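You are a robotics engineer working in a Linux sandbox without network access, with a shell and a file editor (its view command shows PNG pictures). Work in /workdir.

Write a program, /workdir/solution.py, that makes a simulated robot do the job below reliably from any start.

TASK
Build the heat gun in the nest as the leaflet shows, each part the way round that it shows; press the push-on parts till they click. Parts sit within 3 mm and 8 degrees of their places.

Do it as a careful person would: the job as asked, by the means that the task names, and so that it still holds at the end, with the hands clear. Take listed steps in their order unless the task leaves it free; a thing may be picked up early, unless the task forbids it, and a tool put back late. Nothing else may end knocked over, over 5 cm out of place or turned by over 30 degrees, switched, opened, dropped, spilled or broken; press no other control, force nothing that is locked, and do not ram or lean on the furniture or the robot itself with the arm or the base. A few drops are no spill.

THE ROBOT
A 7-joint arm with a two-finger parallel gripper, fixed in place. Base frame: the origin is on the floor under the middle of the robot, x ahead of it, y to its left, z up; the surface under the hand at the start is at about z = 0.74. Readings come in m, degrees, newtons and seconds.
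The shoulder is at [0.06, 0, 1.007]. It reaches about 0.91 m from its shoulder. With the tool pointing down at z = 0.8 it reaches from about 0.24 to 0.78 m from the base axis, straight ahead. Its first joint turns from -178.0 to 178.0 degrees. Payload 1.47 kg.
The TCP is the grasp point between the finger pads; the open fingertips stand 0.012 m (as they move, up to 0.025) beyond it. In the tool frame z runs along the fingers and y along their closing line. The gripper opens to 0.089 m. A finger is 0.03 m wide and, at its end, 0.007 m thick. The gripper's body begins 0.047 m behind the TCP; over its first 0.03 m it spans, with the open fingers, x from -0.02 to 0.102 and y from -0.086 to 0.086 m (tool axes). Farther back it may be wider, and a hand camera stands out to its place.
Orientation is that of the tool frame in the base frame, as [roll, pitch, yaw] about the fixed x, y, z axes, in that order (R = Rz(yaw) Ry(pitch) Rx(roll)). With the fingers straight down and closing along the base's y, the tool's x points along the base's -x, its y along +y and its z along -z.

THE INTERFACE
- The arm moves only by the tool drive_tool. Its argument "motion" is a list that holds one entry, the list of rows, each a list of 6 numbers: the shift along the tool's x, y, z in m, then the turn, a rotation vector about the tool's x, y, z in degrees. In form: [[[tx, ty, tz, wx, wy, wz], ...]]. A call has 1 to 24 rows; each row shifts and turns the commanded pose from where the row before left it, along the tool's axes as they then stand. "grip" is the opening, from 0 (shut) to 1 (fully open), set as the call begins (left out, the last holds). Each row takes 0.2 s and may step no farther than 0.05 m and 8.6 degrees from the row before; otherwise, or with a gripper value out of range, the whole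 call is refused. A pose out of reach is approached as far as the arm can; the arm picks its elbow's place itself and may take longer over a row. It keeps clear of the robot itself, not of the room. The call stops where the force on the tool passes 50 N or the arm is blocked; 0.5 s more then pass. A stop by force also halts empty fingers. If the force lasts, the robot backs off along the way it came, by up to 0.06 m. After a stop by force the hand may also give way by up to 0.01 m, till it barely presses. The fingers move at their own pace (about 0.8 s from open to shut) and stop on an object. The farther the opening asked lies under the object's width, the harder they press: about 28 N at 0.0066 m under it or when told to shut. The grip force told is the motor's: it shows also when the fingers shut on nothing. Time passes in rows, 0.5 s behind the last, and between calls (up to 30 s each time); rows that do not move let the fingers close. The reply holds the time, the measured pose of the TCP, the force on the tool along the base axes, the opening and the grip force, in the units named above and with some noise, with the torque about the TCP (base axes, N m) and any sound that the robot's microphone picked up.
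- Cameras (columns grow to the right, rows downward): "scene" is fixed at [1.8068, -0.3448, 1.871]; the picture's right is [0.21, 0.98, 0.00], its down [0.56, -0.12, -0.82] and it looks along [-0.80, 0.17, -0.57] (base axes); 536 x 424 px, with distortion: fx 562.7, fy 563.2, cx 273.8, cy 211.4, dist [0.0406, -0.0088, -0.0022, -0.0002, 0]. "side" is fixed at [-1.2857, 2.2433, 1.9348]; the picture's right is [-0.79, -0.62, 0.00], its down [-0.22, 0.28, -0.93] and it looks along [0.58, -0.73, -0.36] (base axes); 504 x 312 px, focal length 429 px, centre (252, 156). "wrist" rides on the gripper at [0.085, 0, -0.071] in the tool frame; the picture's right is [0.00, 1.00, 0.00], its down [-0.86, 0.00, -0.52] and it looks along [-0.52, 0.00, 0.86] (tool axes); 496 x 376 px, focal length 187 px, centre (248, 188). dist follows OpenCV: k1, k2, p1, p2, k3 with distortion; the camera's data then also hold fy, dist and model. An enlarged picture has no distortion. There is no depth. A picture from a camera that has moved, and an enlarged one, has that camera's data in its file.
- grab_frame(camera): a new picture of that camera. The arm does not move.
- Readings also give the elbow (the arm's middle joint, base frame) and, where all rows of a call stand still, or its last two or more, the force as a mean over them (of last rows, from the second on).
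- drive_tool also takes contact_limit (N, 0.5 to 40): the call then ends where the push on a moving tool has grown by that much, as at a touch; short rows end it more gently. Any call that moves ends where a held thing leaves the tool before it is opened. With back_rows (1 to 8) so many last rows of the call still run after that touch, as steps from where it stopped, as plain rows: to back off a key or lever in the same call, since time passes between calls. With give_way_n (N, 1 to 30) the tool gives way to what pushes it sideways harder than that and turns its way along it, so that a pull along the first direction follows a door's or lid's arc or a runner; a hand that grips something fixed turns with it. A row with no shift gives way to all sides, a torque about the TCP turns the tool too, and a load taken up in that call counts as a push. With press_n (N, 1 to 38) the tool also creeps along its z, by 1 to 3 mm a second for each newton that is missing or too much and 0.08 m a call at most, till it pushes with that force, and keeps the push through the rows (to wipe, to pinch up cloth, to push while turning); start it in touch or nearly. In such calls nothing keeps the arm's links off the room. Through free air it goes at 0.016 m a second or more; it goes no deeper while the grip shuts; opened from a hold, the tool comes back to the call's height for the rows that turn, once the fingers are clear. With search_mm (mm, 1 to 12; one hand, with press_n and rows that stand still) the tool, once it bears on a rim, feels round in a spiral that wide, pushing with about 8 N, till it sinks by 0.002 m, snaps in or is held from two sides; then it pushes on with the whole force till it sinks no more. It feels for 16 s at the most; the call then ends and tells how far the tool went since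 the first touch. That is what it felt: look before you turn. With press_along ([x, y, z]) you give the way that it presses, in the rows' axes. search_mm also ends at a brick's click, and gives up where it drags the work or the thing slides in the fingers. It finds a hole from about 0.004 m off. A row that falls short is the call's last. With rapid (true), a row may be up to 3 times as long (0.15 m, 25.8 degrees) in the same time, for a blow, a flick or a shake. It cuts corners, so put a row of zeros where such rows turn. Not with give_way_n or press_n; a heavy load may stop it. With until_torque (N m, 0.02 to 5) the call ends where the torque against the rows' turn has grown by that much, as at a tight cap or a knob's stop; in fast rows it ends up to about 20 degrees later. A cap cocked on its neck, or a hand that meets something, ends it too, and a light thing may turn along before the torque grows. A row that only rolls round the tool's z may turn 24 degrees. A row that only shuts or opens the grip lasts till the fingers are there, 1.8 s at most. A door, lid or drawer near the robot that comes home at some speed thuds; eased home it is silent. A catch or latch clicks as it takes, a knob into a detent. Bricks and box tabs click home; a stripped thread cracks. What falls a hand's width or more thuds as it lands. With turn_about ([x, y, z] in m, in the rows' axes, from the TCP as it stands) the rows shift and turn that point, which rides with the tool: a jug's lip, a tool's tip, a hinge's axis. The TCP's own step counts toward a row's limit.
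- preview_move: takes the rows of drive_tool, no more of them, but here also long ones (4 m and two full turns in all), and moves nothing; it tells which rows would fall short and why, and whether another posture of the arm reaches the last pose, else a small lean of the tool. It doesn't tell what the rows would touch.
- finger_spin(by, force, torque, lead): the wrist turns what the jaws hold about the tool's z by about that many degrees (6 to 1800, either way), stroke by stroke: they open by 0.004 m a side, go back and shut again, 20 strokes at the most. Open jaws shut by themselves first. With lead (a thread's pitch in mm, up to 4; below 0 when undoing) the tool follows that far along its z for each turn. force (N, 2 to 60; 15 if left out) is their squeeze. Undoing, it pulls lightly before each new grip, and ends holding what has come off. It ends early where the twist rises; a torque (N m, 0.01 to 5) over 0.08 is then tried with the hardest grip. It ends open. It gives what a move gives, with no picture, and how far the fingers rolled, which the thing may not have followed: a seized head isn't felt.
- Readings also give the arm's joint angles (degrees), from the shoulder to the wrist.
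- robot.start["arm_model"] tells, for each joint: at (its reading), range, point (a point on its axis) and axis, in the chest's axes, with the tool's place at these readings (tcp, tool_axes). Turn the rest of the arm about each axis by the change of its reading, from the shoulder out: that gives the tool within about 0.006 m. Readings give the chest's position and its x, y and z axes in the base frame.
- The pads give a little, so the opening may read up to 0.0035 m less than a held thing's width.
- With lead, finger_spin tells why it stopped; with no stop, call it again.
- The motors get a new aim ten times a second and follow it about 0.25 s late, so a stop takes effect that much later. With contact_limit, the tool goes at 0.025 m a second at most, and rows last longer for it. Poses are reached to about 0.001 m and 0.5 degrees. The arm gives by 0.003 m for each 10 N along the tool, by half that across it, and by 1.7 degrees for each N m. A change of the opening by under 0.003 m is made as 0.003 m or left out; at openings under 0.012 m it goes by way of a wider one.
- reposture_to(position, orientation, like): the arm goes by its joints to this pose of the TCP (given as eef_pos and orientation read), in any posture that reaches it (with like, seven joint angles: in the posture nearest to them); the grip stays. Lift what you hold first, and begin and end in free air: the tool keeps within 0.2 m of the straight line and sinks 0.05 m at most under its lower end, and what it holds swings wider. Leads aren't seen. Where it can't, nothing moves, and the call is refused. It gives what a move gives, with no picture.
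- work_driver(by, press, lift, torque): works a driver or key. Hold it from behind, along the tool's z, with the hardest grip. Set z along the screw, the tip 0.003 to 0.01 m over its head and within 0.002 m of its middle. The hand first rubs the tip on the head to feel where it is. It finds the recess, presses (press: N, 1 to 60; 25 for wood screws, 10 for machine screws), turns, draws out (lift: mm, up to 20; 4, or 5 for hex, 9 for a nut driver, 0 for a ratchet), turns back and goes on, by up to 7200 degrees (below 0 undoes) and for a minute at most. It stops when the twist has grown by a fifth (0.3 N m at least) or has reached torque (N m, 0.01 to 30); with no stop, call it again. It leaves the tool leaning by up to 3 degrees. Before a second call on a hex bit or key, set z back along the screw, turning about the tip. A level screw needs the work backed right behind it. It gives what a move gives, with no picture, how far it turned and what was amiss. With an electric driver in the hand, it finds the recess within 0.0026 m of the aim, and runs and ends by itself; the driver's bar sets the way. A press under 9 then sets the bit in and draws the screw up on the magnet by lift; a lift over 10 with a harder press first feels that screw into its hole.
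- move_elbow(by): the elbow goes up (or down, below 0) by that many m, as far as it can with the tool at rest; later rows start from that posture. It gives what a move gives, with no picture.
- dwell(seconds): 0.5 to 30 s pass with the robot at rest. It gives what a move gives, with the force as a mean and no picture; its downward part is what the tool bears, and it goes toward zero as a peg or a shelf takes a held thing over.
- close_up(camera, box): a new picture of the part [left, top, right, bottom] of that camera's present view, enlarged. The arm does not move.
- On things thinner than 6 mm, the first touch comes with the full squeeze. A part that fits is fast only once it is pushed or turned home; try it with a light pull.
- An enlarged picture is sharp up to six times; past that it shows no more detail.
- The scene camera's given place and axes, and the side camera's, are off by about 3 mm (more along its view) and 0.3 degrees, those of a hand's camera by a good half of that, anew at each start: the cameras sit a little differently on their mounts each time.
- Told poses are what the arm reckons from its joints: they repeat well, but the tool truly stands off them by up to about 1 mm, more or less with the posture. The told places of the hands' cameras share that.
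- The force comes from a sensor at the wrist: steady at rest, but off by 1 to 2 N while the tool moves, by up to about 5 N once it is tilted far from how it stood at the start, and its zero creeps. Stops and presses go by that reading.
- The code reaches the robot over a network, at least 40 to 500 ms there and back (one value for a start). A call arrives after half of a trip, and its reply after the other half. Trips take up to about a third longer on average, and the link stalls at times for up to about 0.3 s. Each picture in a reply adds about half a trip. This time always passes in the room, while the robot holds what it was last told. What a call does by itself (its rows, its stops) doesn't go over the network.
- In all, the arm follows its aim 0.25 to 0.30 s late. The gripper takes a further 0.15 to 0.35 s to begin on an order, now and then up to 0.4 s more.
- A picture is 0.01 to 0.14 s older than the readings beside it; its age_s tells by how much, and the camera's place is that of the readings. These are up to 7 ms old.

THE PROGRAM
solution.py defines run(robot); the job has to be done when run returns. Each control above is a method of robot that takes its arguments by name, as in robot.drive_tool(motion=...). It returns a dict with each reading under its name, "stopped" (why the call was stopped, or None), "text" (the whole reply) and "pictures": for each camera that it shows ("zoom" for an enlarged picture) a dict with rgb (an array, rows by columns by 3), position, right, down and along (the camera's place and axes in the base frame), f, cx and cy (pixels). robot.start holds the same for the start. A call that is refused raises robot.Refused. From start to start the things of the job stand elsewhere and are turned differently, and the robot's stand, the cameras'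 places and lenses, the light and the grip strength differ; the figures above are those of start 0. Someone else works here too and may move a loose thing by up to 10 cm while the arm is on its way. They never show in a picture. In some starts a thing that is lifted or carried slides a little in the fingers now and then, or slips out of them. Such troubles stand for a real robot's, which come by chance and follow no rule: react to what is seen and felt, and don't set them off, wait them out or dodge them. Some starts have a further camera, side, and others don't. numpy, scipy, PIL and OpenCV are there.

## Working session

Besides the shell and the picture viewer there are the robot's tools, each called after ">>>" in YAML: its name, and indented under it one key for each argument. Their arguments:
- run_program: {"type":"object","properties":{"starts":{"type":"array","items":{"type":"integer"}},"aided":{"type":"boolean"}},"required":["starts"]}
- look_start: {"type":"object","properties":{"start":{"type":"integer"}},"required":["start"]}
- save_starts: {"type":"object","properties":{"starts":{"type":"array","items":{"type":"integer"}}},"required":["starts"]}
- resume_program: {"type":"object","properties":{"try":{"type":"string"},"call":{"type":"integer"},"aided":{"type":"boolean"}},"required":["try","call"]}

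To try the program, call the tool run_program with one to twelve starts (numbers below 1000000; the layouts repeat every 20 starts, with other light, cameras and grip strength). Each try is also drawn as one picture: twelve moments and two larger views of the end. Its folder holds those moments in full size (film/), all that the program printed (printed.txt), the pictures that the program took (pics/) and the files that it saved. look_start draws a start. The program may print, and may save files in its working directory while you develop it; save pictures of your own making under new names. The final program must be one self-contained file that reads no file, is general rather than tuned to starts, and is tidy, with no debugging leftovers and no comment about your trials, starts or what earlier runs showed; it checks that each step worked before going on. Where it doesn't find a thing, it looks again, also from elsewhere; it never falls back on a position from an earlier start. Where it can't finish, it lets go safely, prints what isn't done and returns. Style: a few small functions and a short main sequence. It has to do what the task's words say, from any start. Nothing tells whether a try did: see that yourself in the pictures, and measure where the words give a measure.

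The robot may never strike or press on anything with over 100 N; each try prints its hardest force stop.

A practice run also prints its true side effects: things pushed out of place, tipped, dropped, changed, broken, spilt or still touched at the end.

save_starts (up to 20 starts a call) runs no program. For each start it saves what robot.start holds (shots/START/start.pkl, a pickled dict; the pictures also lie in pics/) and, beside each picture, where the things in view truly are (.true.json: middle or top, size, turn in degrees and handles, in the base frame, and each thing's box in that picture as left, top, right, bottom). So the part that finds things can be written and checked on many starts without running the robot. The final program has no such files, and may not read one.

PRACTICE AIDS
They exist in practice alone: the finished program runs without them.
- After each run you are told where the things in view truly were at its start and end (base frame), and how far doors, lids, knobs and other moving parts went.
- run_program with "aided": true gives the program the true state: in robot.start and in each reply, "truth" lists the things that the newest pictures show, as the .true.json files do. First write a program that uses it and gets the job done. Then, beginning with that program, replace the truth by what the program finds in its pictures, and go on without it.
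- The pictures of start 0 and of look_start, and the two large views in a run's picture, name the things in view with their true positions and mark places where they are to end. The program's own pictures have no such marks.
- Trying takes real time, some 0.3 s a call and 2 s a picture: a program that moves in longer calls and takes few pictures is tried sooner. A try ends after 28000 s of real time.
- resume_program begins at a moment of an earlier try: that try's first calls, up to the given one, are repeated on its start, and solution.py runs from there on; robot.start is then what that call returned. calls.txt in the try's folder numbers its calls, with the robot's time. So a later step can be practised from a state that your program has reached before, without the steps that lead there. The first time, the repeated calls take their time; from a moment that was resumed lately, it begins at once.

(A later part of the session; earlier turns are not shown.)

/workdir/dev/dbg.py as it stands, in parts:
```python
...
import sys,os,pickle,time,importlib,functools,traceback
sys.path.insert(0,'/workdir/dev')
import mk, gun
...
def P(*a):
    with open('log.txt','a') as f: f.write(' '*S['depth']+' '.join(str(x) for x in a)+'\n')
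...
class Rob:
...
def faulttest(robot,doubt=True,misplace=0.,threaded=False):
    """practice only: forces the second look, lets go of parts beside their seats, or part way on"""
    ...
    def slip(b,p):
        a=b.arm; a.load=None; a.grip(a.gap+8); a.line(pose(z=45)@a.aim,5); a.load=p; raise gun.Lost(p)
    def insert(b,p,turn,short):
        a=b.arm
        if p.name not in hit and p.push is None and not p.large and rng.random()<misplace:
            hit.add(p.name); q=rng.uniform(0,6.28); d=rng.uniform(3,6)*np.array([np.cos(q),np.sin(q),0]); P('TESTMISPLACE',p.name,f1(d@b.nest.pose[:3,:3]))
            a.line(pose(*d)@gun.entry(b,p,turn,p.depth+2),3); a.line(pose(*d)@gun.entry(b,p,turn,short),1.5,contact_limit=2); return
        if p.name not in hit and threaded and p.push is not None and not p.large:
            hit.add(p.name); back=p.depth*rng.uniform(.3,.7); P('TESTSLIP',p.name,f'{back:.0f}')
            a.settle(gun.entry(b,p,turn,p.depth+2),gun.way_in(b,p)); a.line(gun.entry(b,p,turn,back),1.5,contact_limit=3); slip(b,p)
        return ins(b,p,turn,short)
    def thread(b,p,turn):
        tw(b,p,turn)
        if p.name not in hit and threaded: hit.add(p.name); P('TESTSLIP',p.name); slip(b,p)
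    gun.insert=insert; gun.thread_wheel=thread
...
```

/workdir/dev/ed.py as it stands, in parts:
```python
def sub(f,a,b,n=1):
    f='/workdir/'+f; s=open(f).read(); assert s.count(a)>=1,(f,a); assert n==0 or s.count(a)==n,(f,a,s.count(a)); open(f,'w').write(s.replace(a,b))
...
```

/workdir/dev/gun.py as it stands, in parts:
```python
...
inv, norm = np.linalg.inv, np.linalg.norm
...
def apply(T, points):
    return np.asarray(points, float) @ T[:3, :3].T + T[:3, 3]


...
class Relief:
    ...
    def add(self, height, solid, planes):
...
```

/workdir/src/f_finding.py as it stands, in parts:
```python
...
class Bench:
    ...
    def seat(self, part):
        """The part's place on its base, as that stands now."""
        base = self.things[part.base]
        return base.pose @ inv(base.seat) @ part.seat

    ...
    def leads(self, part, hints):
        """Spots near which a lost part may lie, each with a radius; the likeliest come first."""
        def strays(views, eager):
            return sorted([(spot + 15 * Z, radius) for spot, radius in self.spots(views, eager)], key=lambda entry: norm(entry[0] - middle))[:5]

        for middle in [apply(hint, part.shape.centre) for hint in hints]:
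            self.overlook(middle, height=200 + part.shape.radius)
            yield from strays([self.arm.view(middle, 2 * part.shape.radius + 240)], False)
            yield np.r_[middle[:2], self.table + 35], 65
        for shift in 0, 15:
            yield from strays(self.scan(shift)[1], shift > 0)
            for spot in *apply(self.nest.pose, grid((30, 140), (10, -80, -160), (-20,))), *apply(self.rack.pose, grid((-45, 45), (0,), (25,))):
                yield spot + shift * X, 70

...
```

```bash
cd /workdir; for s in 82 84; do echo "== $s"; grep -E "TEST|RESULT|sits |!! (build_in|fit|recover|check|drive)|CRASH|left the tool|== end|> draw_off|tumbled" runs/047_start$s/log.txt | grep -v "draw_off" | cut -c1-140 | sed 's/^ *//' ; done | awk '{ if (length($0)>0) print }' | head -230
```

```text
== 82
RESULT lower half ok 26
TESTDOUBT heater
tumbled heater [155, 157, 159, 161] 2 13s score 0.69 ('[452.7 344.6 793.3]', 'tilt 90', '[-1.00 0.09 -0.00]')
sits heater True 4 [-0.6 -0.5 -0.3]
RESULT heater ok 50
TESTDOUBT vane ring
tumbled vane ring [202, 204, 206, 208] 2 14s score 0.57 ('[398.3 399.3 793.3]', 'tilt 90', '[-1.00 -0.07 -0.01]')
tumbled vane ring [202, 204, 206, 208] 26 21s score 0.57 ('[398.3 399.3 793.3]', 'tilt 90', '[1.00 -0.07 0.01]')
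sits vane ring True 4 [-0.1 -0.8 -0.4]
RESULT vane ring ok 47
TESTDOUBT motor
tumbled motor [248, 250, 252, 254] 2 13s score 0.57 ('[371.9 425.4 793.4]', 'tilt 91', '[1.00 -0.09 -0.02]')
tumbled motor [248, 250, 252, 254] 26 24s score 0.57 ('[371.9 425.4 793.4]', 'tilt 91', '[0.99 0.11 -0.02]')
sits motor True 4 [-0.4 -0.0 -0.2]
RESULT motor ok 46
#284 t716 24r [-140.4 -79.3 -75.6]  -> [387.0 309.7 891.9] F[0.1 -0.2 0.0] M[0.04 0.04 0.02] J[-19 1 46 50] g0.0/23 stopped in row 24: t
!! build_in the fan wheel is not where it was
tumbled fan wheel [290, 292, 294, 296] 2 11s score 0.73 ('[425.3 274.7 754.0]', 'tilt 17', '[0.19 -0.23 0.95]')
tumbled fan wheel [298, 300, 302, 304] 2 15s score 0.69 ('[425.3 274.8 753.9]', 'tilt 17', '[0.23 0.19 0.96]')
TESTSLIP fan wheel
!! build_in the fan wheel is not where it was
tumbled fan wheel [388, 390, 392, 394] 2 0s score 0.00 False
tumbled fan wheel [388, 390, 392, 394] 1 0s score 0.00 False
tumbled fan wheel [396, 398, 400, 402] 2 0s score 0.00 False
tumbled fan wheel [396, 398, 400, 402] 1 0s score 0.00 False
tumbled fan wheel [404, 406, 408, 410] 2 13s score 0.31 ('[347.3 444.5 768.0]', 'tilt 14', '[0.24 -0.00 0.97]')
tumbled fan wheel [404, 406, 408, 410] 26 33s score 0.68 ('[359.8 439.8 793.5]', 'tilt 90', '[1.00 -0.02 0.01]')
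tumbled fan wheel [412, 414, 416, 418] 2 21s score 0.65 ('[359.7 439.7 793.5]', 'tilt 90', '[0.06 -1.00 0.00]')
tumbled fan wheel [412, 414, 416, 418] 26 40s score 0.66 ('[359.7 439.7 793.5]', 'tilt 90', '[-0.10 1.00 0.00]')
TESTDOUBT fan wheel
tumbled fan wheel [482, 484, 486, 488] 2 18s score 0.66 ('[356.1 442.3 793.4]', 'tilt 90', '[-0.08 1.00 0.00]')
sits fan wheel True 7 [0.3 0.2 -0.5]
RESULT fan wheel ok 234
#500 t1277 24r [-84.2 -277.2 -52.9]  -> [594.1 296.1 812.8] F[-0.7 0.4 0.3] M[-0.03 -0.07 0.01] J[2 -1 -12 52] g0.0/23 stopped in row 6:
!! build_in the air grille is not where it was
tumbled air grille [506, 508, 510, 512] 2 9s score 0.67 ('[615.7 280.1 743.3]', 'tilt 180', '[-0.00 -0.00 -1.00]')
tumbled air grille [514, 516, 518, 520] 2 9s score 0.63 ('[615.6 280.2 743.5]', 'tilt 0', '[0.00 -0.00 1.00]')
tumbled air grille [514, 516, 518, 520] 26 20s score 0.63 ('[615.6 280.2 743.5]', 'tilt 180', '[0.00 0.00 -1.00]')
sits air grille False 3 [330.0 68.8 -50.7]
!! build_in the arm was stopped on its way
tumbled air grille [563, 565, 567, 569] 2 6s score 0.69 ('[503.7 66.1 765.8]', 'tilt 90', '[-1.00 -0.03 0.00]')
tumbled air grille [571, 573, 575, 577] 2 7s score 0.73 ('[503.7 66.1 765.7]', 'tilt 90', '[-1.00 0.02 0.00]')
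sits air grille False 3 [402.0 -161.8 -28.5]
TESTDOUBT air grille
tumbled air grille [611, 613, 615, 617] 2 10s score 0.63 ('[333.9 465.2 793.1]', 'tilt 91', '[1.00 0.07 -0.01]')
tumbled air grille [611, 613, 615, 617] 26 26s score 0.64 ('[333.9 465.2 793.0]', 'tilt 89', '[0.11 0.99 0.01]')
sits air grille True 4 [-0.3 0.9 -0.7]
RESULT air grille ok 129
TESTDOUBT trigger
tumbled trigger [649, 651, 653, 655] 2 10s score 0.67 ('[344.7 351.3 793.5]', 'tilt 4', '[-0.08 -0.00 1.00]')
sits trigger True 4 [-0.1 -0.3 -0.5]
RESULT trigger ok 38
TESTDOUBT switch
tumbled switch [684, 686, 688, 690] 2 12s score 0.71 ('[332.6 374.2 792.4]', 'tilt 0', '[0.00 0.00 1.00]')
sits switch True 4 [-0.8 -0.1 1.0]
RESULT switch ok 35
TESTDOUBT board
tumbled board [720, 722, 724, 726] 2 18s score 0.64 ('[304.5 348.7 792.9]', 'tilt 0', '[-0.00 -0.01 1.00]')
tumbled board [720, 722, 724, 726] 26 37s score 0.64 ('[304.5 348.7 792.9]', 'tilt 0', '[-0.00 -0.01 1.00]')
sits board True 4 [-1.1 -0.1 1.9]
RESULT board ok 36
TESTDOUBT cutout
tumbled cutout [758, 760, 762, 764] 2 8s score 0.66 ('[359.7 379.9 792.3]', 'tilt 0', '[0.00 -0.00 1.00]')
sits cutout True 4 [0.1 0.2 1.1]
RESULT cutout ok 38
TESTDOUBT inlet
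tumbled inlet [796, 798, 800, 802] 2 9s score 0.72 ('[260.3 323.0 793.2]', 'tilt 0', '[-0.00 -0.00 1.00]')
sits inlet True 4 [-1.2 0.3 0.9]
RESULT inlet ok 38
TESTDOUBT capacitor
tumbled capacitor [832, 834, 836, 838] 2 8s score 0.70 ('[279.8 334.0 792.3]', 'tilt 1', '[-0.00 0.01 1.00]')
sits capacitor True 4 [-0.7 0.4 1.2]
RESULT capacitor ok 36
RESULT upper half ok 57
TESTSLIP heat shield 44
!! build_in the heat shield is not where it was
tumbled heat shield [923, 925, 927, 929] 2 9s score 0.38 ('[505.3 288.6 766.6]', 'tilt 173', '[-0.02 -0.13 -0.99]')
tumbled heat shield [923, 925, 927, 929] 26 19s score 0.78 ('[509.3 285.1 771.6]', 'tilt 148', '[-0.06 0.53 -0.85]')
tumbled heat shield [931, 933, 935, 937] 2 8s score 0.74 ('[509.3 285.2 771.1]', 'tilt 148', '[0.06 -0.53 -0.85]')
TESTDOUBT heat shield
tumbled heat shield [983, 985, 987, 989] 2 14s score 0.66 ('[467.0 329.9 793.8]', 'tilt 90', '[0.04 -1.00 -0.00]')
sits heat shield True 7 [0.8 -0.6 -0.0]
RESULT heat shield ok 94
TESTSLIP nozzle 13
!! build_in the nozzle is not where it was
tumbled nozzle [1015, 1017, 1019, 1021] 2 7s score 0.15 ('[495.2 286.9 755.2]', 'tilt 111', '[0.93 -0.08 -0.35]')
tumbled nozzle [1015, 1017, 1019, 1021] 26 14s score 0.57 ('[512.3 284.3 783.1]', 'tilt 110', '[-0.94 0.07 -0.34]')
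tumbled nozzle [1023, 1025, 1027, 1029] 2 10s score 0.59 ('[512.4 284.4 783.3]', 'tilt 110', '[-0.94 0.06 -0.34]')
tumbled nozzle [1023, 1025, 1027, 1029] 26 21s score 0.59 ('[512.4 284.4 783.3]', 'tilt 110', '[0.06 0.94 -0.34]')
TESTDOUBT nozzle
tumbled nozzle [1074, 1076, 1078, 1080] 2 7s score 0.60 ('[504.7 293.1 793.1]', 'tilt 90', '[0.04 -1.00 0.00]')
tumbled nozzle [1074, 1076, 1078, 1080] 26 14s score 0.59 ('[504.7 293.1 793.1]', 'tilt 90', '[-1.00 0.09 0.00]')
sits nozzle True 7 [0.3 -1.1 -0.6]
RESULT nozzle ok 91
TESTSLIP knob 3
!! build_in the knob is not where it was
tumbled knob [1105, 1107, 1109, 1111] 2 0s score 0.00 False
tumbled knob [1105, 1107, 1109, 1111] 1 0s score 0.00 False
tumbled knob [1113, 1115, 1117, 1119] 2 0s score 0.00 False
tumbled knob [1113, 1115, 1117, 1119] 1 0s score 0.00 False
tumbled knob [1121, 1123, 1125, 1127] 2 0s score 0.00 False
tumbled knob [1121, 1123, 1125, 1127] 1 0s score 0.00 False
tumbled knob [1129, 1131, 1133, 1135] 2 5s score 0.01 ('[370.1 469.3 752.5]', 'tilt 5', '[0.08 0.04 1.00]')
tumbled knob [1129, 1131, 1133, 1135] 26 8s score 0.04 ('[370.9 467.2 758.1]', 'tilt 69', '[-0.03 -0.94 0.35]')
tumbled knob [1141, 1143, 1145, 1147] 2 0s score 0.00 False
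tumbled knob [1141, 1143, 1145, 1147] 1 0s score 0.00 False
tumbled knob [1149, 1151, 1153, 1155] 2 0s score 0.00 False
tumbled knob [1149, 1151, 1153, 1155] 1 0s score 0.00 False
tumbled knob [1157, 1159, 1161, 1163] 2 0s score 0.00 False
tumbled knob [1157, 1159, 1161, 1163] 1 0s score 0.00 False
tumbled knob [1165, 1167, 1169, 1171] 2 0s score 0.00 False
tumbled knob [1165, 1167, 1169, 1171] 26 6s score 0.00 False
tumbled knob [1210, 1212, 1214, 1216] 2 4s score 0.02 ('[364.4 475.1 748.5]', 'tilt 95', '[-1.00 0.03 -0.08]')
tumbled knob [1210, 1212, 1214, 1216] 26 13s score 0.25 ('[373.4 473.2 774.2]', 'tilt 99', '[-0.99 0.00 -0.15]')
tumbled knob [1218, 1220, 1222, 1224] 2 5s score 0.13 ('[330.8 424.0 751.9]', 'tilt 138', '[-0.67 0.04 -0.74]')
tumbled knob [1218, 1220, 1222, 1224] 26 11s score 0.38 ('[325.2 424.2 759.3]', 'tilt 171', '[0.10 0.11 -0.99]')
tumbled knob [1226, 1228, 1230, 1232] 2 4s score 0.06 ('[328.2 425.1 758.1]', 'tilt 88', '[0.99 -0.17 0.03]')
tumbled knob [1226, 1228, 1230, 1232] 26 11s score 0.36 ('[326.0 425.0 772.6]', 'tilt 119', '[0.06 0.87 -0.48]')
tumbled knob [1234, 1236, 1238, 1240] 2 6s score 0.02 ('[244.9 344.1 745.0]', 'tilt 99', '[0.01 -0.99 -0.15]')
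tumbled knob [1234, 1236, 1238, 1240] 26 15s score 0.21 ('[274.0 296.5 767.4]', 'tilt 118', '[0.88 0.02 -0.47]')
tumbled knob [1242, 1244, 1246, 1248] 2 6s score 0.02 ('[443.3 398.0 755.3]', 'tilt 87', '[0.01 -1.00 0.05]')
tumbled knob [1242, 1244, 1246, 1248] 26 17s score 0.49 ('[401.0 346.7 776.1]', 'tilt 93', '[-0.02 1.00 -0.05]')
tumbled knob [1250, 1252, 1254, 1256] 2 5s score 0.20 ('[402.6 346.9 770.0]', 'tilt 180', '[0.00 0.01 -1.00]')
tumbled knob [1250, 1252, 1254, 1256] 26 14s score 0.27 ('[401.5 343.7 781.8]', 'tilt 66', '[-0.01 -0.91 0.41]')
tumbled knob [1258, 1260, 1262, 1264] 2 6s score 0.00 ('[310.5 347.1 749.2]', 'tilt 173', '[0.08 0.08 -0.99]')
tumbled knob [1258, 1260, 1262, 1264] 26 16s score 0.32 ('[403.2 344.7 773.5]', 'tilt 98', '[-0.99 -0.07 -0.14]')
tumbled knob [1266, 1268, 1270, 1272] 2 6s score 0.16 ('[404.3 344.9 766.5]', 'tilt 83', '[0.95 0.30 0.11]')
tumbled knob [1266, 1268, 1270, 1272] 26 13s score 0.25 ('[401.0 345.7 779.6]', 'tilt 115', '[-0.91 -0.08 -0.42]')
tumbled knob [1274, 1276, 1278, 1280] 2 5s score 0.08 ('[260.2 293.8 752.9]', 'tilt 90', '[-1.00 0.00 -0.00]')
tumbled knob [1274, 1276, 1278, 1280] 26 12s score 0.41 ('[275.8 295.5 755.5]', 'tilt 119', '[-0.87 -0.06 -0.49]')
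tumbled knob [1282, 1284, 1286, 1288] 2 6s score 0.08 ('[275.4 297.3 751.3]', 'tilt 66', '[-0.91 0.07 0.41]')
tumbled knob [1282, 1284, 1286, 1288] 26 11s score 0.16 ('[275.5 296.3 752.8]', 'tilt 112', '[0.92 -0.06 -0.38]')
tumbled knob [1290, 1292, 1294, 1296] 2 6s score 0.21 ('[739.7 133.3 749.9]', 'tilt 68', '[-0.01 0.93 0.37]')
tumbled knob [1290, 1292, 1294, 1296] 26 13s score 0.32 ('[739.0 128.5 753.6]', 'tilt 89', '[-1.00 -0.01 0.02]')
tumbled knob [1298, 1300, 1302, 1304] 2 6s score 0.05 ('[741.7 131.0 744.7]', 'tilt 95', '[1.00 0.00 -0.09]')
tumbled knob [1298, 1300, 1302, 1304] 26 13s score 0.35 ('[764.2 91.3 750.6]', 'tilt 86', '[-0.02 -1.00 0.08]')
tumbled knob [1306, 1308, 1310, 1312] 2 8s score 0.23 ('[762.7 93.2 750.4]', 'tilt 76', '[0.97 0.01 0.24]')
tumbled knob [1306, 1308, 1310, 1312] 26 13s score 0.25 ('[761.8 90.6 750.4]', 'tilt 95', '[0.01 1.00 -0.08]')
tumbled knob [1351, 1353, 1355, 1357] 2 0s score 0.00 False
tumbled knob [1351, 1353, 1355, 1357] 1 0s score 0.00 False
tumbled knob [1359, 1361, 1363, 1365] 2 6s score 0.02 ('[375.1 460.4 750.6]', 'tilt 105', '[0.97 0.02 -0.26]')
tumbled knob [1359, 1361, 1363, 1365] 26 10s score 0.26 ('[373.1 472.6 773.4]', 'tilt 102', '[0.09 -0.97 -0.21]')
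tumbled knob [1367, 1369, 1371, 1373] 2 7s score 0.13 ('[328.1 322.7 752.0]', 'tilt 97', '[0.99 -0.01 -0.12]')
tumbled knob [1367, 1369, 1371, 1373] 26 17s score 0.19 ('[344.7 343.5 792.8]', 'tilt 97', '[0.99 0.01 -0.12]')
tumbled knob [1375, 1377, 1379, 1381] 2 2s score 0.02 ('[245.1 346.3 744.1]', 'tilt 173', '[-0.05 0.12 -0.99]')
tumbled knob [1375, 1377, 1379, 1381] 26 10s score 0.28 ('[244.5 349.1 762.9]', 'tilt 89', '[1.00 -0.03 0.01]')
tumbled knob [1383, 1385, 1387, 1389] 2 5s score 0.04 ('[443.8 400.3 757.3]', 'tilt 100', '[0.00 0.98 -0.17]')
tumbled knob [1383, 1385, 1387, 1389] 26 13s score 0.14 ('[453.3 396.5 763.2]', 'tilt 80', '[-0.09 -0.98 0.18]')
tumbled knob [1391, 1393, 1395, 1397] 2 6s score 0.19 ('[327.5 323.4 746.8]', 'tilt 83', '[0.05 0.99 0.12]')
tumbled knob [1391, 1393, 1395, 1397] 26 13s score 0.38 ('[342.1 342.8 794.2]', 'tilt 88', '[1.00 0.08 0.03]')
tumbled knob [1399, 1401, 1403, 1405] 2 7s score 0.06 ('[341.0 343.9 792.3]', 'tilt 86', '[0.12 0.99 0.06]')
tumbled knob [1399, 1401, 1403, 1405] 26 14s score 0.11 ('[338.5 345.9 797.7]', 'tilt 61', '[0.01 0.87 0.49]')
tumbled knob [1407, 1409, 1411, 1413] 2 0s score 0.00 False
tumbled knob [1407, 1409, 1411, 1413] 26 11s score 0.32 ('[275.0 296.3 760.3]', 'tilt 94', '[0.19 0.98 -0.07]')
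tumbled knob [1415, 1417, 1419, 1421] 2 4s score 0.17 ('[275.4 295.6 757.4]', 'tilt 86', '[0.98 0.17 0.08]')
tumbled knob [1415, 1417, 1419, 1421] 26 13s score 0.18 ('[272.4 296.3 777.4]', 'tilt 79', '[-0.98 -0.09 0.20]')
tumbled knob [1423, 1425, 1427, 1429] 2 6s score 0.22 ('[659.1 174.0 738.8]', 'tilt 92', '[0.01 1.00 -0.03]')
tumbled knob [1423, 1425, 1427, 1429] 26 11s score 0.24 ('[731.0 124.9 750.9]', 'tilt 74', '[-0.96 -0.02 0.28]')
tumbled knob [1431, 1433, 1435, 1437] 2 6s score 0.47 ('[748.7 64.5 742.0]', 'tilt 84', '[0.10 -0.99 0.11]')
tumbled knob [1431, 1433, 1435, 1437] 26 9s score 0.47 ('[761.3 88.9 753.0]', 'tilt 88', '[0.05 1.00 0.04]')
tumbled knob [1439, 1441, 1443, 1445] 2 6s score 0.22 ('[760.5 89.7 750.5]', 'tilt 95', '[-1.00 0.05 -0.08]')
tumbled knob [1439, 1441, 1443, 1445] 26 12s score 0.29 ('[760.4 89.6 751.2]', 'tilt 82', '[-0.01 0.99 0.14]')
RESULT knob FAILED the knob is not to be found
TESTSLIP grip pad 2
!! build_in the grip pad is not where it was
tumbled grip pad [1475, 1477, 1479, 1481] 2 0s score 0.00 False
tumbled grip pad [1475, 1477, 1479, 1481] 1 0s score 0.00 False
tumbled grip pad [1483, 1485, 1487, 1489] 2 0s score 0.00 False
tumbled grip pad [1483, 1485, 1487, 1489] 1 0s score 0.00 False
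tumbled grip pad [1491, 1493, 1495, 1497] 2 0s score 0.00 False
tumbled grip pad [1491, 1493, 1495, 1497] 26 14s score 0.39 ('[12.1 390.9 733.0]', 'tilt 101', '[-0.98 0.00 -0.18]')
tumbled grip pad [1499, 1501, 1503, 1505] 2 7s score 0.26 ('[9.9 389.8 732.3]', 'tilt 118', '[0.88 -0.00 -0.48]')
tumbled grip pad [1499, 1501, 1503, 1505] 26 14s score 0.36 ('[24.3 380.3 732.2]', 'tilt 88', '[1.00 -0.00 0.03]')
tumbled grip pad [1507, 1509, 1511, 1513] 2 11s score 0.17 ('[319.2 356.1 865.6]', 'tilt 86', '[-0.99 0.07 0.07]')
tumbled grip pad [1507, 1509, 1511, 1513] 26 18s score 0.66 ('[317.6 355.9 820.2]', 'tilt 1', '[-0.02 -0.01 1.00]')
tumbled grip pad [1515, 1517, 1519, 1521] 2 9s score 0.65 ('[317.6 355.9 820.0]', 'tilt 0', '[-0.00 -0.00 1.00]')
TESTDOUBT grip pad
tumbled grip pad [1565, 1567, 1569, 1571] 2 12s score 0.58 ('[317.7 355.4 818.7]', 'tilt 0', '[-0.00 -0.00 1.00]')
tumbled grip pad [1565, 1567, 1569, 1571] 26 22s score 0.58 ('[317.7 355.4 818.7]', 'tilt 0', '[-0.00 -0.00 1.00]')
sits grip pad True 7 [-0.1 -0.5 -2.5]
RESULT grip pad ok 125
== end real 4824s cpu 2028s
== 84
RESULT lower half ok 25
TESTDOUBT heater
tumbled heater [153, 155, 157, 159] 2 10s score 0.66 ('[514.8 23.5 793.3]', 'tilt 90', '[-0.15 0.99 -0.00]')
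sits heater True 4 [-0.2 -0.2 -0.8]
RESULT heater ok 48
TESTDOUBT vane ring
tumbled vane ring [199, 201, 203, 205] 2 11s score 0.59 ('[514.1 99.4 793.4]', 'tilt 90', '[1.00 0.03 0.01]')
tumbled vane ring [199, 201, 203, 205] 26 24s score 0.59 ('[514.1 99.4 793.4]', 'tilt 90', '[-0.03 1.00 0.01]')
sits vane ring True 4 [0.9 -0.9 -1.1]
RESULT vane ring ok 46
TESTDOUBT motor
tumbled motor [237, 239, 241, 243] 2 11s score 0.57 ('[515.5 135.6 793.4]', 'tilt 91', '[0.99 -0.10 -0.02]')
tumbled motor [237, 239, 241, 243] 26 23s score 0.58 ('[515.6 135.6 793.5]', 'tilt 91', '[0.34 0.94 -0.02]')
sits motor True 4 [0.5 0.2 -1.1]
RESULT motor ok 38
TESTSLIP fan wheel
!! build_in the fan wheel is not where it was
tumbled fan wheel [293, 295, 297, 299] 2 12s score 0.27 ('[504.6 170.1 761.8]', 'tilt 82', '[-0.96 -0.23 0.15]')
tumbled fan wheel [293, 295, 297, 299] 26 31s score 0.66 ('[515.8 161.5 792.6]', 'tilt 99', '[0.99 0.05 -0.16]')
tumbled fan wheel [301, 303, 305, 307] 2 18s score 0.68 ('[515.9 161.3 792.9]', 'tilt 100', '[-0.98 -0.13 -0.17]')
TESTDOUBT fan wheel
tumbled fan wheel [368, 370, 372, 374] 2 18s score 0.67 ('[514.9 159.9 793.6]', 'tilt 90', '[0.02 1.00 0.00]')
sits fan wheel True 7 [1.3 -0.1 -1.4]
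RESULT fan wheel ok 131
TESTDOUBT air grille
tumbled air grille [407, 409, 411, 413] 2 12s score 0.62 ('[515.1 193.2 793.6]', 'tilt 90', '[-1.00 0.07 0.01]')
tumbled air grille [407, 409, 411, 413] 26 26s score 0.63 ('[515.1 193.2 793.6]', 'tilt 90', '[-0.09 -1.00 0.01]')
sits air grille True 4 [-0.2 0.0 -1.3]
RESULT air grille ok 39
TESTDOUBT trigger
tumbled trigger [446, 448, 450, 452] 2 11s score 0.71 ('[442.5 104.9 793.2]', 'tilt 5', '[-0.08 0.00 1.00]')
sits trigger True 4 [0.8 0.2 -2.0]
RESULT trigger ok 39
TESTDOUBT switch
tumbled switch [495, 497, 499, 501] 2 11s score 0.76 ('[450.0 129.5 792.1]', 'tilt 0', '[-0.00 0.00 1.00]')
sits switch True 4 [0.2 -0.4 -0.6]
RESULT switch ok 49
TESTDOUBT board
tumbled board [534, 536, 538, 540] 2 18s score 0.65 ('[412.5 131.6 792.9]', 'tilt 0', '[-0.00 -0.00 1.00]')
tumbled board [534, 536, 538, 540] 26 33s score 0.65 ('[412.5 131.6 792.9]', 'tilt 0', '[-0.00 -0.00 1.00]')
sits board True 4 [0.3 -0.4 0.2]
RESULT board ok 39
TESTDOUBT cutout
tumbled cutout [584, 586, 588, 590] 2 9s score 0.71 ('[473.2 114.0 792.1]', 'tilt 0', '[-0.00 -0.00 1.00]')
sits cutout True 4 [0.4 -0.2 -0.3]
RESULT cutout ok 50
```

```bash
cd /workdir && grep -E "RESULT|TESTSLIP|!! (build_in|fit|recover|check|drive)|CRASH|== end" runs/047_start84/log.txt | tail -22 | cut -c1-150; grep -n -B22 -A12 "the arm was stopped on its way" runs/047_start82/log.txt | grep -v "lack(gun" | cut -c1-290 | head -50
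```

```text
RESULT fan wheel ok 131
RESULT air grille ok 39
RESULT trigger ok 39
RESULT switch ok 49
RESULT board ok 39
RESULT cutout ok 50
RESULT inlet ok 43
RESULT capacitor ok 49
RESULT upper half ok 35
  TESTSLIP heat shield 35
  !! build_in the heat shield is not where it was
RESULT heat shield ok 94
  TESTSLIP nozzle 11
  !! build_in the nozzle is not where it was
RESULT nozzle ok 91
  TESTSLIP knob 3
  !! build_in the knob is not where it was
RESULT knob ok 326
  TESTSLIP grip pad 1
  !! build_in the grip pad is not where it was
RESULT grip pad ok 92
== end real 3836s cpu 1429s
949-   #541 t1404 4r [0.0 -0.4 9.9]  -> [480.5 60.4 817.1] F[-0.5 -0.1 0.3] M[0.02 -0.06 0.01] J[-113 -24 14 39] g18.4/0 
951-   #542 t1405 3r [-0.1 -0.1 0.1]  -> [480.5 60.4 817.0] F[-0.6 0.0 -0.2] M[-0.01 -0.08 0.01] J[-113 -24 14 39] g18.4/0 
953-   #543 t1407 3r [-0.1 -0.1 0.1]  -> [479.4 60.5 816.9] F[-0.2 0.3 -0.3] M[-0.03 -0.02 0.00] J[-113 -23 14 39] g18.4/0 
955-   #544 t1408 3r [0.2 0.0 0.0]  -> [480.2 61.1 816.4] F[-0.1 0.6 0.5] M[-0.08 0.00 0.00] J[-113 -24 14 39] g18.4/0 
957-   #545 t1409 3r [-0.1 0.2 -0.1]  -> [480.0 59.8 816.8] F[-0.5 0.4 0.1] M[-0.07 -0.06 0.01] J[-113 -24 14 39] g18.4/0 
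959-   #546 t1412 12r [0.1 -0.3 34.0] {'contact_limit': 6} -> [479.8 60.6 783.2] F[0.0 0.1 0.4] M[-0.01 0.00 0.01] J[-121 -32 20 36] g18.4/0 
961-   #547 t1414 1r [0.0 0.0 0.0] {'grip': 0.0} -> [479.8 60.6 783.1] F[-0.1 0.3 0.7] M[-0.04 -0.01 0.02] J[-121 -32 20 36] g6.0/28 
962-  > line_up air grille
963-   > sight lower half
964-    #548 t1419 24r [13.8 -160.1 -58.9]  -> [443.9 216.5 842.2] F[-0.5 0.0 0.3] M[0.00 -0.07 0.01] J[-107 -24 22 45] g6.0/27 
965-    #549 t1425 24r [-21.7 -245.2 -15.4]  -> [288.9 404.3 858.8] F[-0.5 0.3 -0.2] M[-0.04 -0.07 0.01] J[-108 -29 38 51] g6.0/27 
966-    #550 t1426 5r [-2.1 -11.2 -32.4]  -> [279.6 411.1 890.9] F[-0.7 0.3 0.0] M[-0.04 -0.10 0.01] J[-100 -28 38 56] g6.0/27 
968-    > measure_hold 
969-     fit air grille [552] [0.11 -0.01 0.54 -0.21 -0.11 0.10] score 0.42 [0.49]
970-    #553 t1430 13r [75.2 0.4 45.0]  -> [326.1 457.0 874.7] F[-0.2 0.4 0.2] M[-0.05 -0.02 0.02] J[-92 -64 54 82] g6.0/28 out of reach, approached as far as the arm can: row 10 (row 10: joint 1 at its end (1 is at the shoulder); short by 0.01 m and 0.0 degrees)
971:    !! sight the arm was stopped on its way
972:   !! line_up the arm was stopped on its way
973:  !! build_in the arm was stopped on its way
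974- > recover 
975-  > lay_down 
976-   #554 t1435 24r [-19.0 260.9 19.7]  -> [464.2 238.2 853.0] F[-0.2 0.1 0.5] M[-0.01 -0.02 0.01] J[-88 -66 48 79] g6.0/27 
977-   #555 t1440 21r [-45.3 173.9 34.1]  -> [479.1 60.5 817.5] F[-0.4 0.4 0.2] M[-0.05 -0.06 0.01] J[-88 -72 44 76] g6.0/27 
978-   > measure_hold 
979-    fit air grille [556] [0.05 0.02 0.10 -0.03 -0.04 -0.10] score 0.49 [0.57]
980-   #557 t1444 12r [0.2 0.2 36.0] {'contact_limit': 2.5} -> [478.8 61.5 785.1] F[-0.9 0.2 0.4] M[-0.02 -0.09 0.02] J[-93 -76 45 74] g6.0/27 stopped in row 12: the force on the tool changed by as much as was asked; the commanded pose now lies on the row's line, as far along as the tool g
982-   #558 t1445 1r [0.0 0.0 0.0] {'grip': 0.191} -> [479.3 60.7 785.1] F[-0.5 0.6 0.1] M[-0.07 -0.06 0.01] J[-93 -76 46 74] g16.8/0 
983-  #559 t1446 3r [-0.2 -0.8 -88.0]  -> [478.4 61.4 873.3] F[-0.1 0.1 0.4] M[-0.02 -0.02 0.01] J[-80 -65 43 82] g16.8/0 
984-  #560 t1449 7r [-83.8 -2.4 -19.9] {'grip': 1} -> [396.2 49.3 892.9] F[-0.5 0.2 -0.1] M[-0.02 -0.07 0.01] J[-68 -60 49 85] g88.4/0 
```

```bash
cd /workdir && cat > /tmp/e.py <<'E'
import sys; sys.path.insert(0,'/workdir/dev')
from ed import *
F,G='src/f_finding.py','src/g_building.py'
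sub(F,'''        for middle in [apply(hint, part.shape.centre) for hint in hints]:
''','''        if norm(apply(hints[0] - self.seat(part), part.shape.centre)) < part.depth + 40:
            yield apply(hints[0] + self.seat(part), part.shape.centre) / 2, 35
        for middle in [apply(hint, part.shape.centre) for hint in hints]:
''')
sub(F,'yield spot + shift * X, 70','yield spot + shift * (X + 2 * Z), 70')
E
python /tmp/e.py; cat > solution.py <<'E'
import sys; sys.path.insert(0,'/workdir/dev')
from dbg import *
def run(robot): faulttest(robot,doubt=False,misplace=.6,threaded=True)
E
python - <<'E'
s=open('/workdir/dev/dbg.py').read()
s=s.replace("if p.name not in hit and threaded and p.push is not None and not p.large:","if p.name not in hit and threaded and p.name=='knob':")
s=s.replace("if p.name not in hit and threaded: hit.add(p.name); P('TESTSLIP',p.name); slip(b,p)","if p.name not in hit and threaded=='wheel': hit.add(p.name); P('TESTSLIP',p.name); slip(b,p)")
open('/workdir/dev/dbg.py','w').write(s)
E
```

```text
(no output)
```

>>> run_program:
  starts: [85,86]
  aided: true

```text
start 85: the program ran to its end; ended at 1802 s after 729 calls; force stops 0; side effects: none; picture: runs/048_start85/film.png
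truly, at the start (base frame, m): lower housing half middle [0.456, 0.225, 0.758], turned -45.0 degrees; air grille middle [0.699, 0.168, 0.774], turned 45.0 degrees; vane ring middle [0.729, 0.136, 0.774], turned 42.0 degrees; heater cartridge middle [0.735, 0.225, 0.772], turned 38.0 degrees; fan motor middle [0.58, 0.45, 0.767], turned 173.0 degrees; ceramic cutout middle [0.209, 0.572, 0.754], turned 36.0 degrees; trigger switch middle [0.112, 0.462, 0.754], turned 113.0 degrees; speed board middle [0.193, 0.489, 0.754], turned -73.0 degrees; block capacitor middle [0.276, 0.551, 0.754], turned -47.0 degrees; mains inlet middle [0.256, 0.279, 0.755], turned 103.0 degrees; trigger middle [0.153, 0.381, 0.751], turned 156.0 degrees; fan wheel middle [0.841, 0.124, 0.748], turned -6.0 degrees; upper housing half middle [0.126, 0.684, 0.759], turned -54.0 degrees; heat shield middle [0.653, 0.217, 0.778], turned -46.0 degrees; spot nozzle middle [0.766, 0.404, 0.755], turned 145.0 degrees; grip pad middle [0.565, -0.014, 0.745], turned 82.0 degrees
truly, at the end (base frame, m): lower housing half middle [0.344, 0.422, 0.783], turned -45.0 degrees; heater cartridge middle [0.452, 0.414, 0.794], turned -142.0 degrees; trigger middle [0.343, 0.42, 0.793], turned -59.0 degrees; upper housing half middle [0.344, 0.422, 0.813], turned -45.0 degrees; heat shield middle [0.466, 0.4, 0.793], turned 179.0 degrees; spot nozzle middle [0.504, 0.363, 0.792], turned 45.0 degrees; grip pad middle [0.316, 0.425, 0.819], turned 136.0 degrees; heat knob middle [0.38, 0.486, 0.83], turned -93.0 degrees; leaflet middle [0.592, 0.675, 0.873], turned -52.0 degrees

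start 86: the program ran to its end; ended at 6136 s after 2447 calls; force stops 0; side effects: none; picture: runs/048_start86/film.png
truly, at the start (base frame, m): lower housing half middle [0.432, -0.264, 0.758], turned -90.0 degrees; air grille middle [0.602, -0.417, 0.774], turned -7.0 degrees; vane ring middle [0.595, -0.46, 0.774], turned -11.0 degrees; heater cartridge middle [0.67, -0.411, 0.772], turned -14.0 degrees; fan motor middle [0.385, -0.399, 0.767], turned 14.0 degrees; ceramic cutout middle [0.332, 0.237, 0.754], turned 76.0 degrees; trigger switch middle [0.489, 0.13, 0.754], turned 32.0 degrees; speed board middle [0.456, 0.19, 0.754], turned 149.0 degrees; block capacitor middle [0.529, 0.113, 0.754], turned 104.0 degrees; mains inlet middle [0.662, 0.035, 0.755], turned -26.0 degrees; trigger middle [0.482, 0.47, 0.751], turned -4.0 degrees; fan wheel middle [0.645, -0.569, 0.748], turned 159.0 degrees; upper housing half middle [0.661, 0.314, 0.759], turned -43.0 degrees; heat shield middle [0.613, -0.351, 0.778], turned -98.0 degrees; spot nozzle middle [0.469, -0.603, 0.755], turned -140.0 degrees; grip pad middle [0.478, -0.442, 0.745], turned -91.0 degrees
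truly, at the end (base frame, m): lower housing half middle [0.493, -0.046, 0.783], turned -90.0 degrees; air grille middle [0.564, 0.042, 0.793], turned -179.0 degrees; vane ring middle [0.564, -0.018, 0.789], turned -158.0 degrees; heater cartridge middle [0.564, -0.127, 0.793], turned 180.0 degrees; fan motor middle [0.448, 0.181, 0.754], turned -62.0 degrees; ceramic cutout middle [0.522, -0.036, 0.792], turned 75.0 degrees; trigger switch middle [0.499, -0.022, 0.792], turned -105.0 degrees; speed board middle [0.461, -0.02, 0.792], turned -105.0 degrees; block capacitor middle [0.433, -0.012, 0.792], turned 75.0 degrees; mains inlet middle [0.412, -0.007, 0.793], turned -105.0 degrees; trigger middle [0.492, -0.047, 0.793], turned -100.0 degrees; fan wheel middle [0.39, -0.26, 0.761], turned -116.0 degrees; upper housing half middle [0.661, 0.314, 0.759], turned -43.0 degrees; heat shield middle [0.613, -0.351, 0.778], turned -102.0 degrees; spot nozzle middle [0.469, -0.603, 0.755], turned -140.0 degrees; grip pad middle [0.478, -0.442, 0.745], turned -91.0 degrees
Stopped: the motor could not be fitted. Not fitted: motor, upper half, heat shield, nozzle, knob, grip pad
```

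```bash
cd /workdir; for s in 85 86; do echo "== $s"; grep -E "TEST|RESULT|sits .* False|!! (build_in|fit|recover|check|drive)|CRASH|left the tool|== end|NONE" runs/048_start$s/log.txt | cut -c1-120 | sed 's/^ *//' | uniq -c | head -75; done
```

```text
== 85
      1 #89 t228 24r [-49.6 -190.6 -58.9]  -> [419.3 223.1 841.2] F[-0.7 0.1 0.3] M[-0.02 -0.11 0.00] J[-59 7 -4 41] g21.1/2
      1 !! build_in the lower half is not where it was
      1 sits lower half False 3 [217.6 -65.8 -24.0]
      1 RESULT lower half ok 50
      1 RESULT heater ok 28
      1 TESTMISPLACE vane ring [-2.4 -3.0 -0.0]
      1 RESULT vane ring ok 25
      1 TESTMISPLACE motor [0.3 4.2 0.0]
      1 RESULT motor ok 26
      1 plan fan wheel NONE 8.7s
      1 RESULT fan wheel ok 73
      1 RESULT air grille ok 27
      1 TESTMISPLACE trigger [-5.4 -0.3 0.0]
      1 !! check_seat the trigger is not where it was
      2 plan trigger NONE 0.1s
      1 plan trigger NONE 0.2s
      1 plan trigger NONE 0.1s
      1 plan trigger NONE 1.3s
      1 plan trigger NONE 0.2s
      1 plan trigger NONE 2.4s
      1 plan trigger NONE 0.1s
      1 plan trigger NONE 0.2s
      1 plan trigger NONE 0.0s
      1 plan trigger NONE 0.1s
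      1 plan trigger NONE 0.0s
      2 plan trigger NONE 0.2s
      1 plan trigger NONE 0.1s
      1 plan trigger NONE 1.6s
      1 plan trigger NONE 0.2s
      1 plan trigger NONE 2.5s
      3 plan trigger NONE 0.1s
      1 plan trigger NONE 0.2s
      1 plan trigger NONE 0.1s
      1 RESULT trigger ok 97
      1 RESULT switch ok 22
      1 RESULT board ok 26
      1 RESULT cutout ok 25
      1 RESULT inlet ok 27
      1 RESULT capacitor ok 27
      1 RESULT upper half ok 32
      1 RESULT heat shield ok 27
      1 plan nozzle NONE 5.9s
      1 RESULT nozzle ok 42
      1 TESTSLIP knob 3
      1 !! build_in the knob is not where it was
      1 RESULT knob ok 66
      1 RESULT grip pad ok 28
      1 == end real 1750s cpu 507s
== 86
      1 RESULT lower half ok 26
      1 RESULT heater ok 24
      1 TESTMISPLACE vane ring [-3.6 -3.8 0.0]
      1 RESULT vane ring ok 22
      1 TESTMISPLACE motor [3.0 -2.8 0.0]
      1 RESULT motor ok 24
      1 plan fan wheel NONE 7.2s
      1 !! build_in the motor is not where it was
      1 !! build_in the motor does not go in
      1 sits motor False 3 [-329.5 -138.2 -39.1]
      1 !! build_in the motor does not go in
      1 sits motor False 3 [-332.4 -128.5 -39.6]
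      1 !! build_in the motor does not go in
      1 sits motor False 3 [-338.7 -116.9 -39.2]
      1 !! build_in the motor does not go in
      1 sits motor False 3 [-345.1 -112.3 -38.9]
      1 !! build_in the motor does not go in
      1 sits motor False 3 [-350.1 -112.9 -39.4]
      1 !! build_in the motor does not go in
      1 sits motor False 3 [-360.3 -107.7 -39.4]
      1 !! build_in the motor does not go in
      1 sits motor False 3 [-362.2 -107.5 -39.2]
      1 !! build_in the motor does not go in
      1 RESULT motor FAILED the motor could not be fitted
      1 RESULT fan wheel FAILED the motor could not be fitted
      1 TESTMISPLACE air grille [1.0 -4.0 0.0]
      1 RESULT air grille ok 28
      1 sits trigger False 3 [0.8 2.6 -1.5]
      1 RESULT trigger ok 46
      1 RESULT switch ok 25
      1 TESTMISPLACE board [2.1 -4.3 0.0]
      1 RESULT board ok 23
      1 RESULT cutout ok 26
      1 TESTMISPLACE inlet [-3.6 -2.1 0.0]
      1 sits inlet False 4 [2.0 0.9 5.8]
      2 plan inlet NONE 0.0s
      1 RESULT inlet ok 66
      1 TESTMISPLACE capacitor [-3.9 -2.5 0.0]
      1 sits capacitor False 3 [-2.9 -2.0 -6.4]
      1 sits capacitor False 4 [2.8 6.4 8.7]
      1 plan capacitor NONE 0.2s
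      1 plan capacitor NONE 0.1s
      1 plan capacitor NONE 0.0s
      1 plan capacitor NONE 0.1s
      1 plan capacitor NONE 0.0s
      1 RESULT capacitor ok 74
      1 sits motor False 4 [4.7 0.0 12.9]
      1 plan motor NONE 16.6s
      1 !! build_in the motor does not go in
      1 sits motor False 3 [-206.9 -125.2 -38.7]
      1 !! build_in the motor does not go in
      1 sits motor False 3 [-208.5 -122.7 -39.9]
      1 !! build_in the motor does not go in
      1 sits motor False 3 [-208.3 -117.9 -39.3]
      1 !! build_in the motor does not go in
      1 sits motor False 3 [-210.0 -115.3 -39.7]
      1 !! build_in the motor does not go in
      1 sits motor False 3 [-216.9 -103.5 -39.8]
      1 sits motor False 4 [4.4 -0.4 12.8]
      1 plan motor NONE 24.7s
      1 RESULT motor FAILED the motor could not be fitted
      1 == end real 7455s cpu 1712s
```

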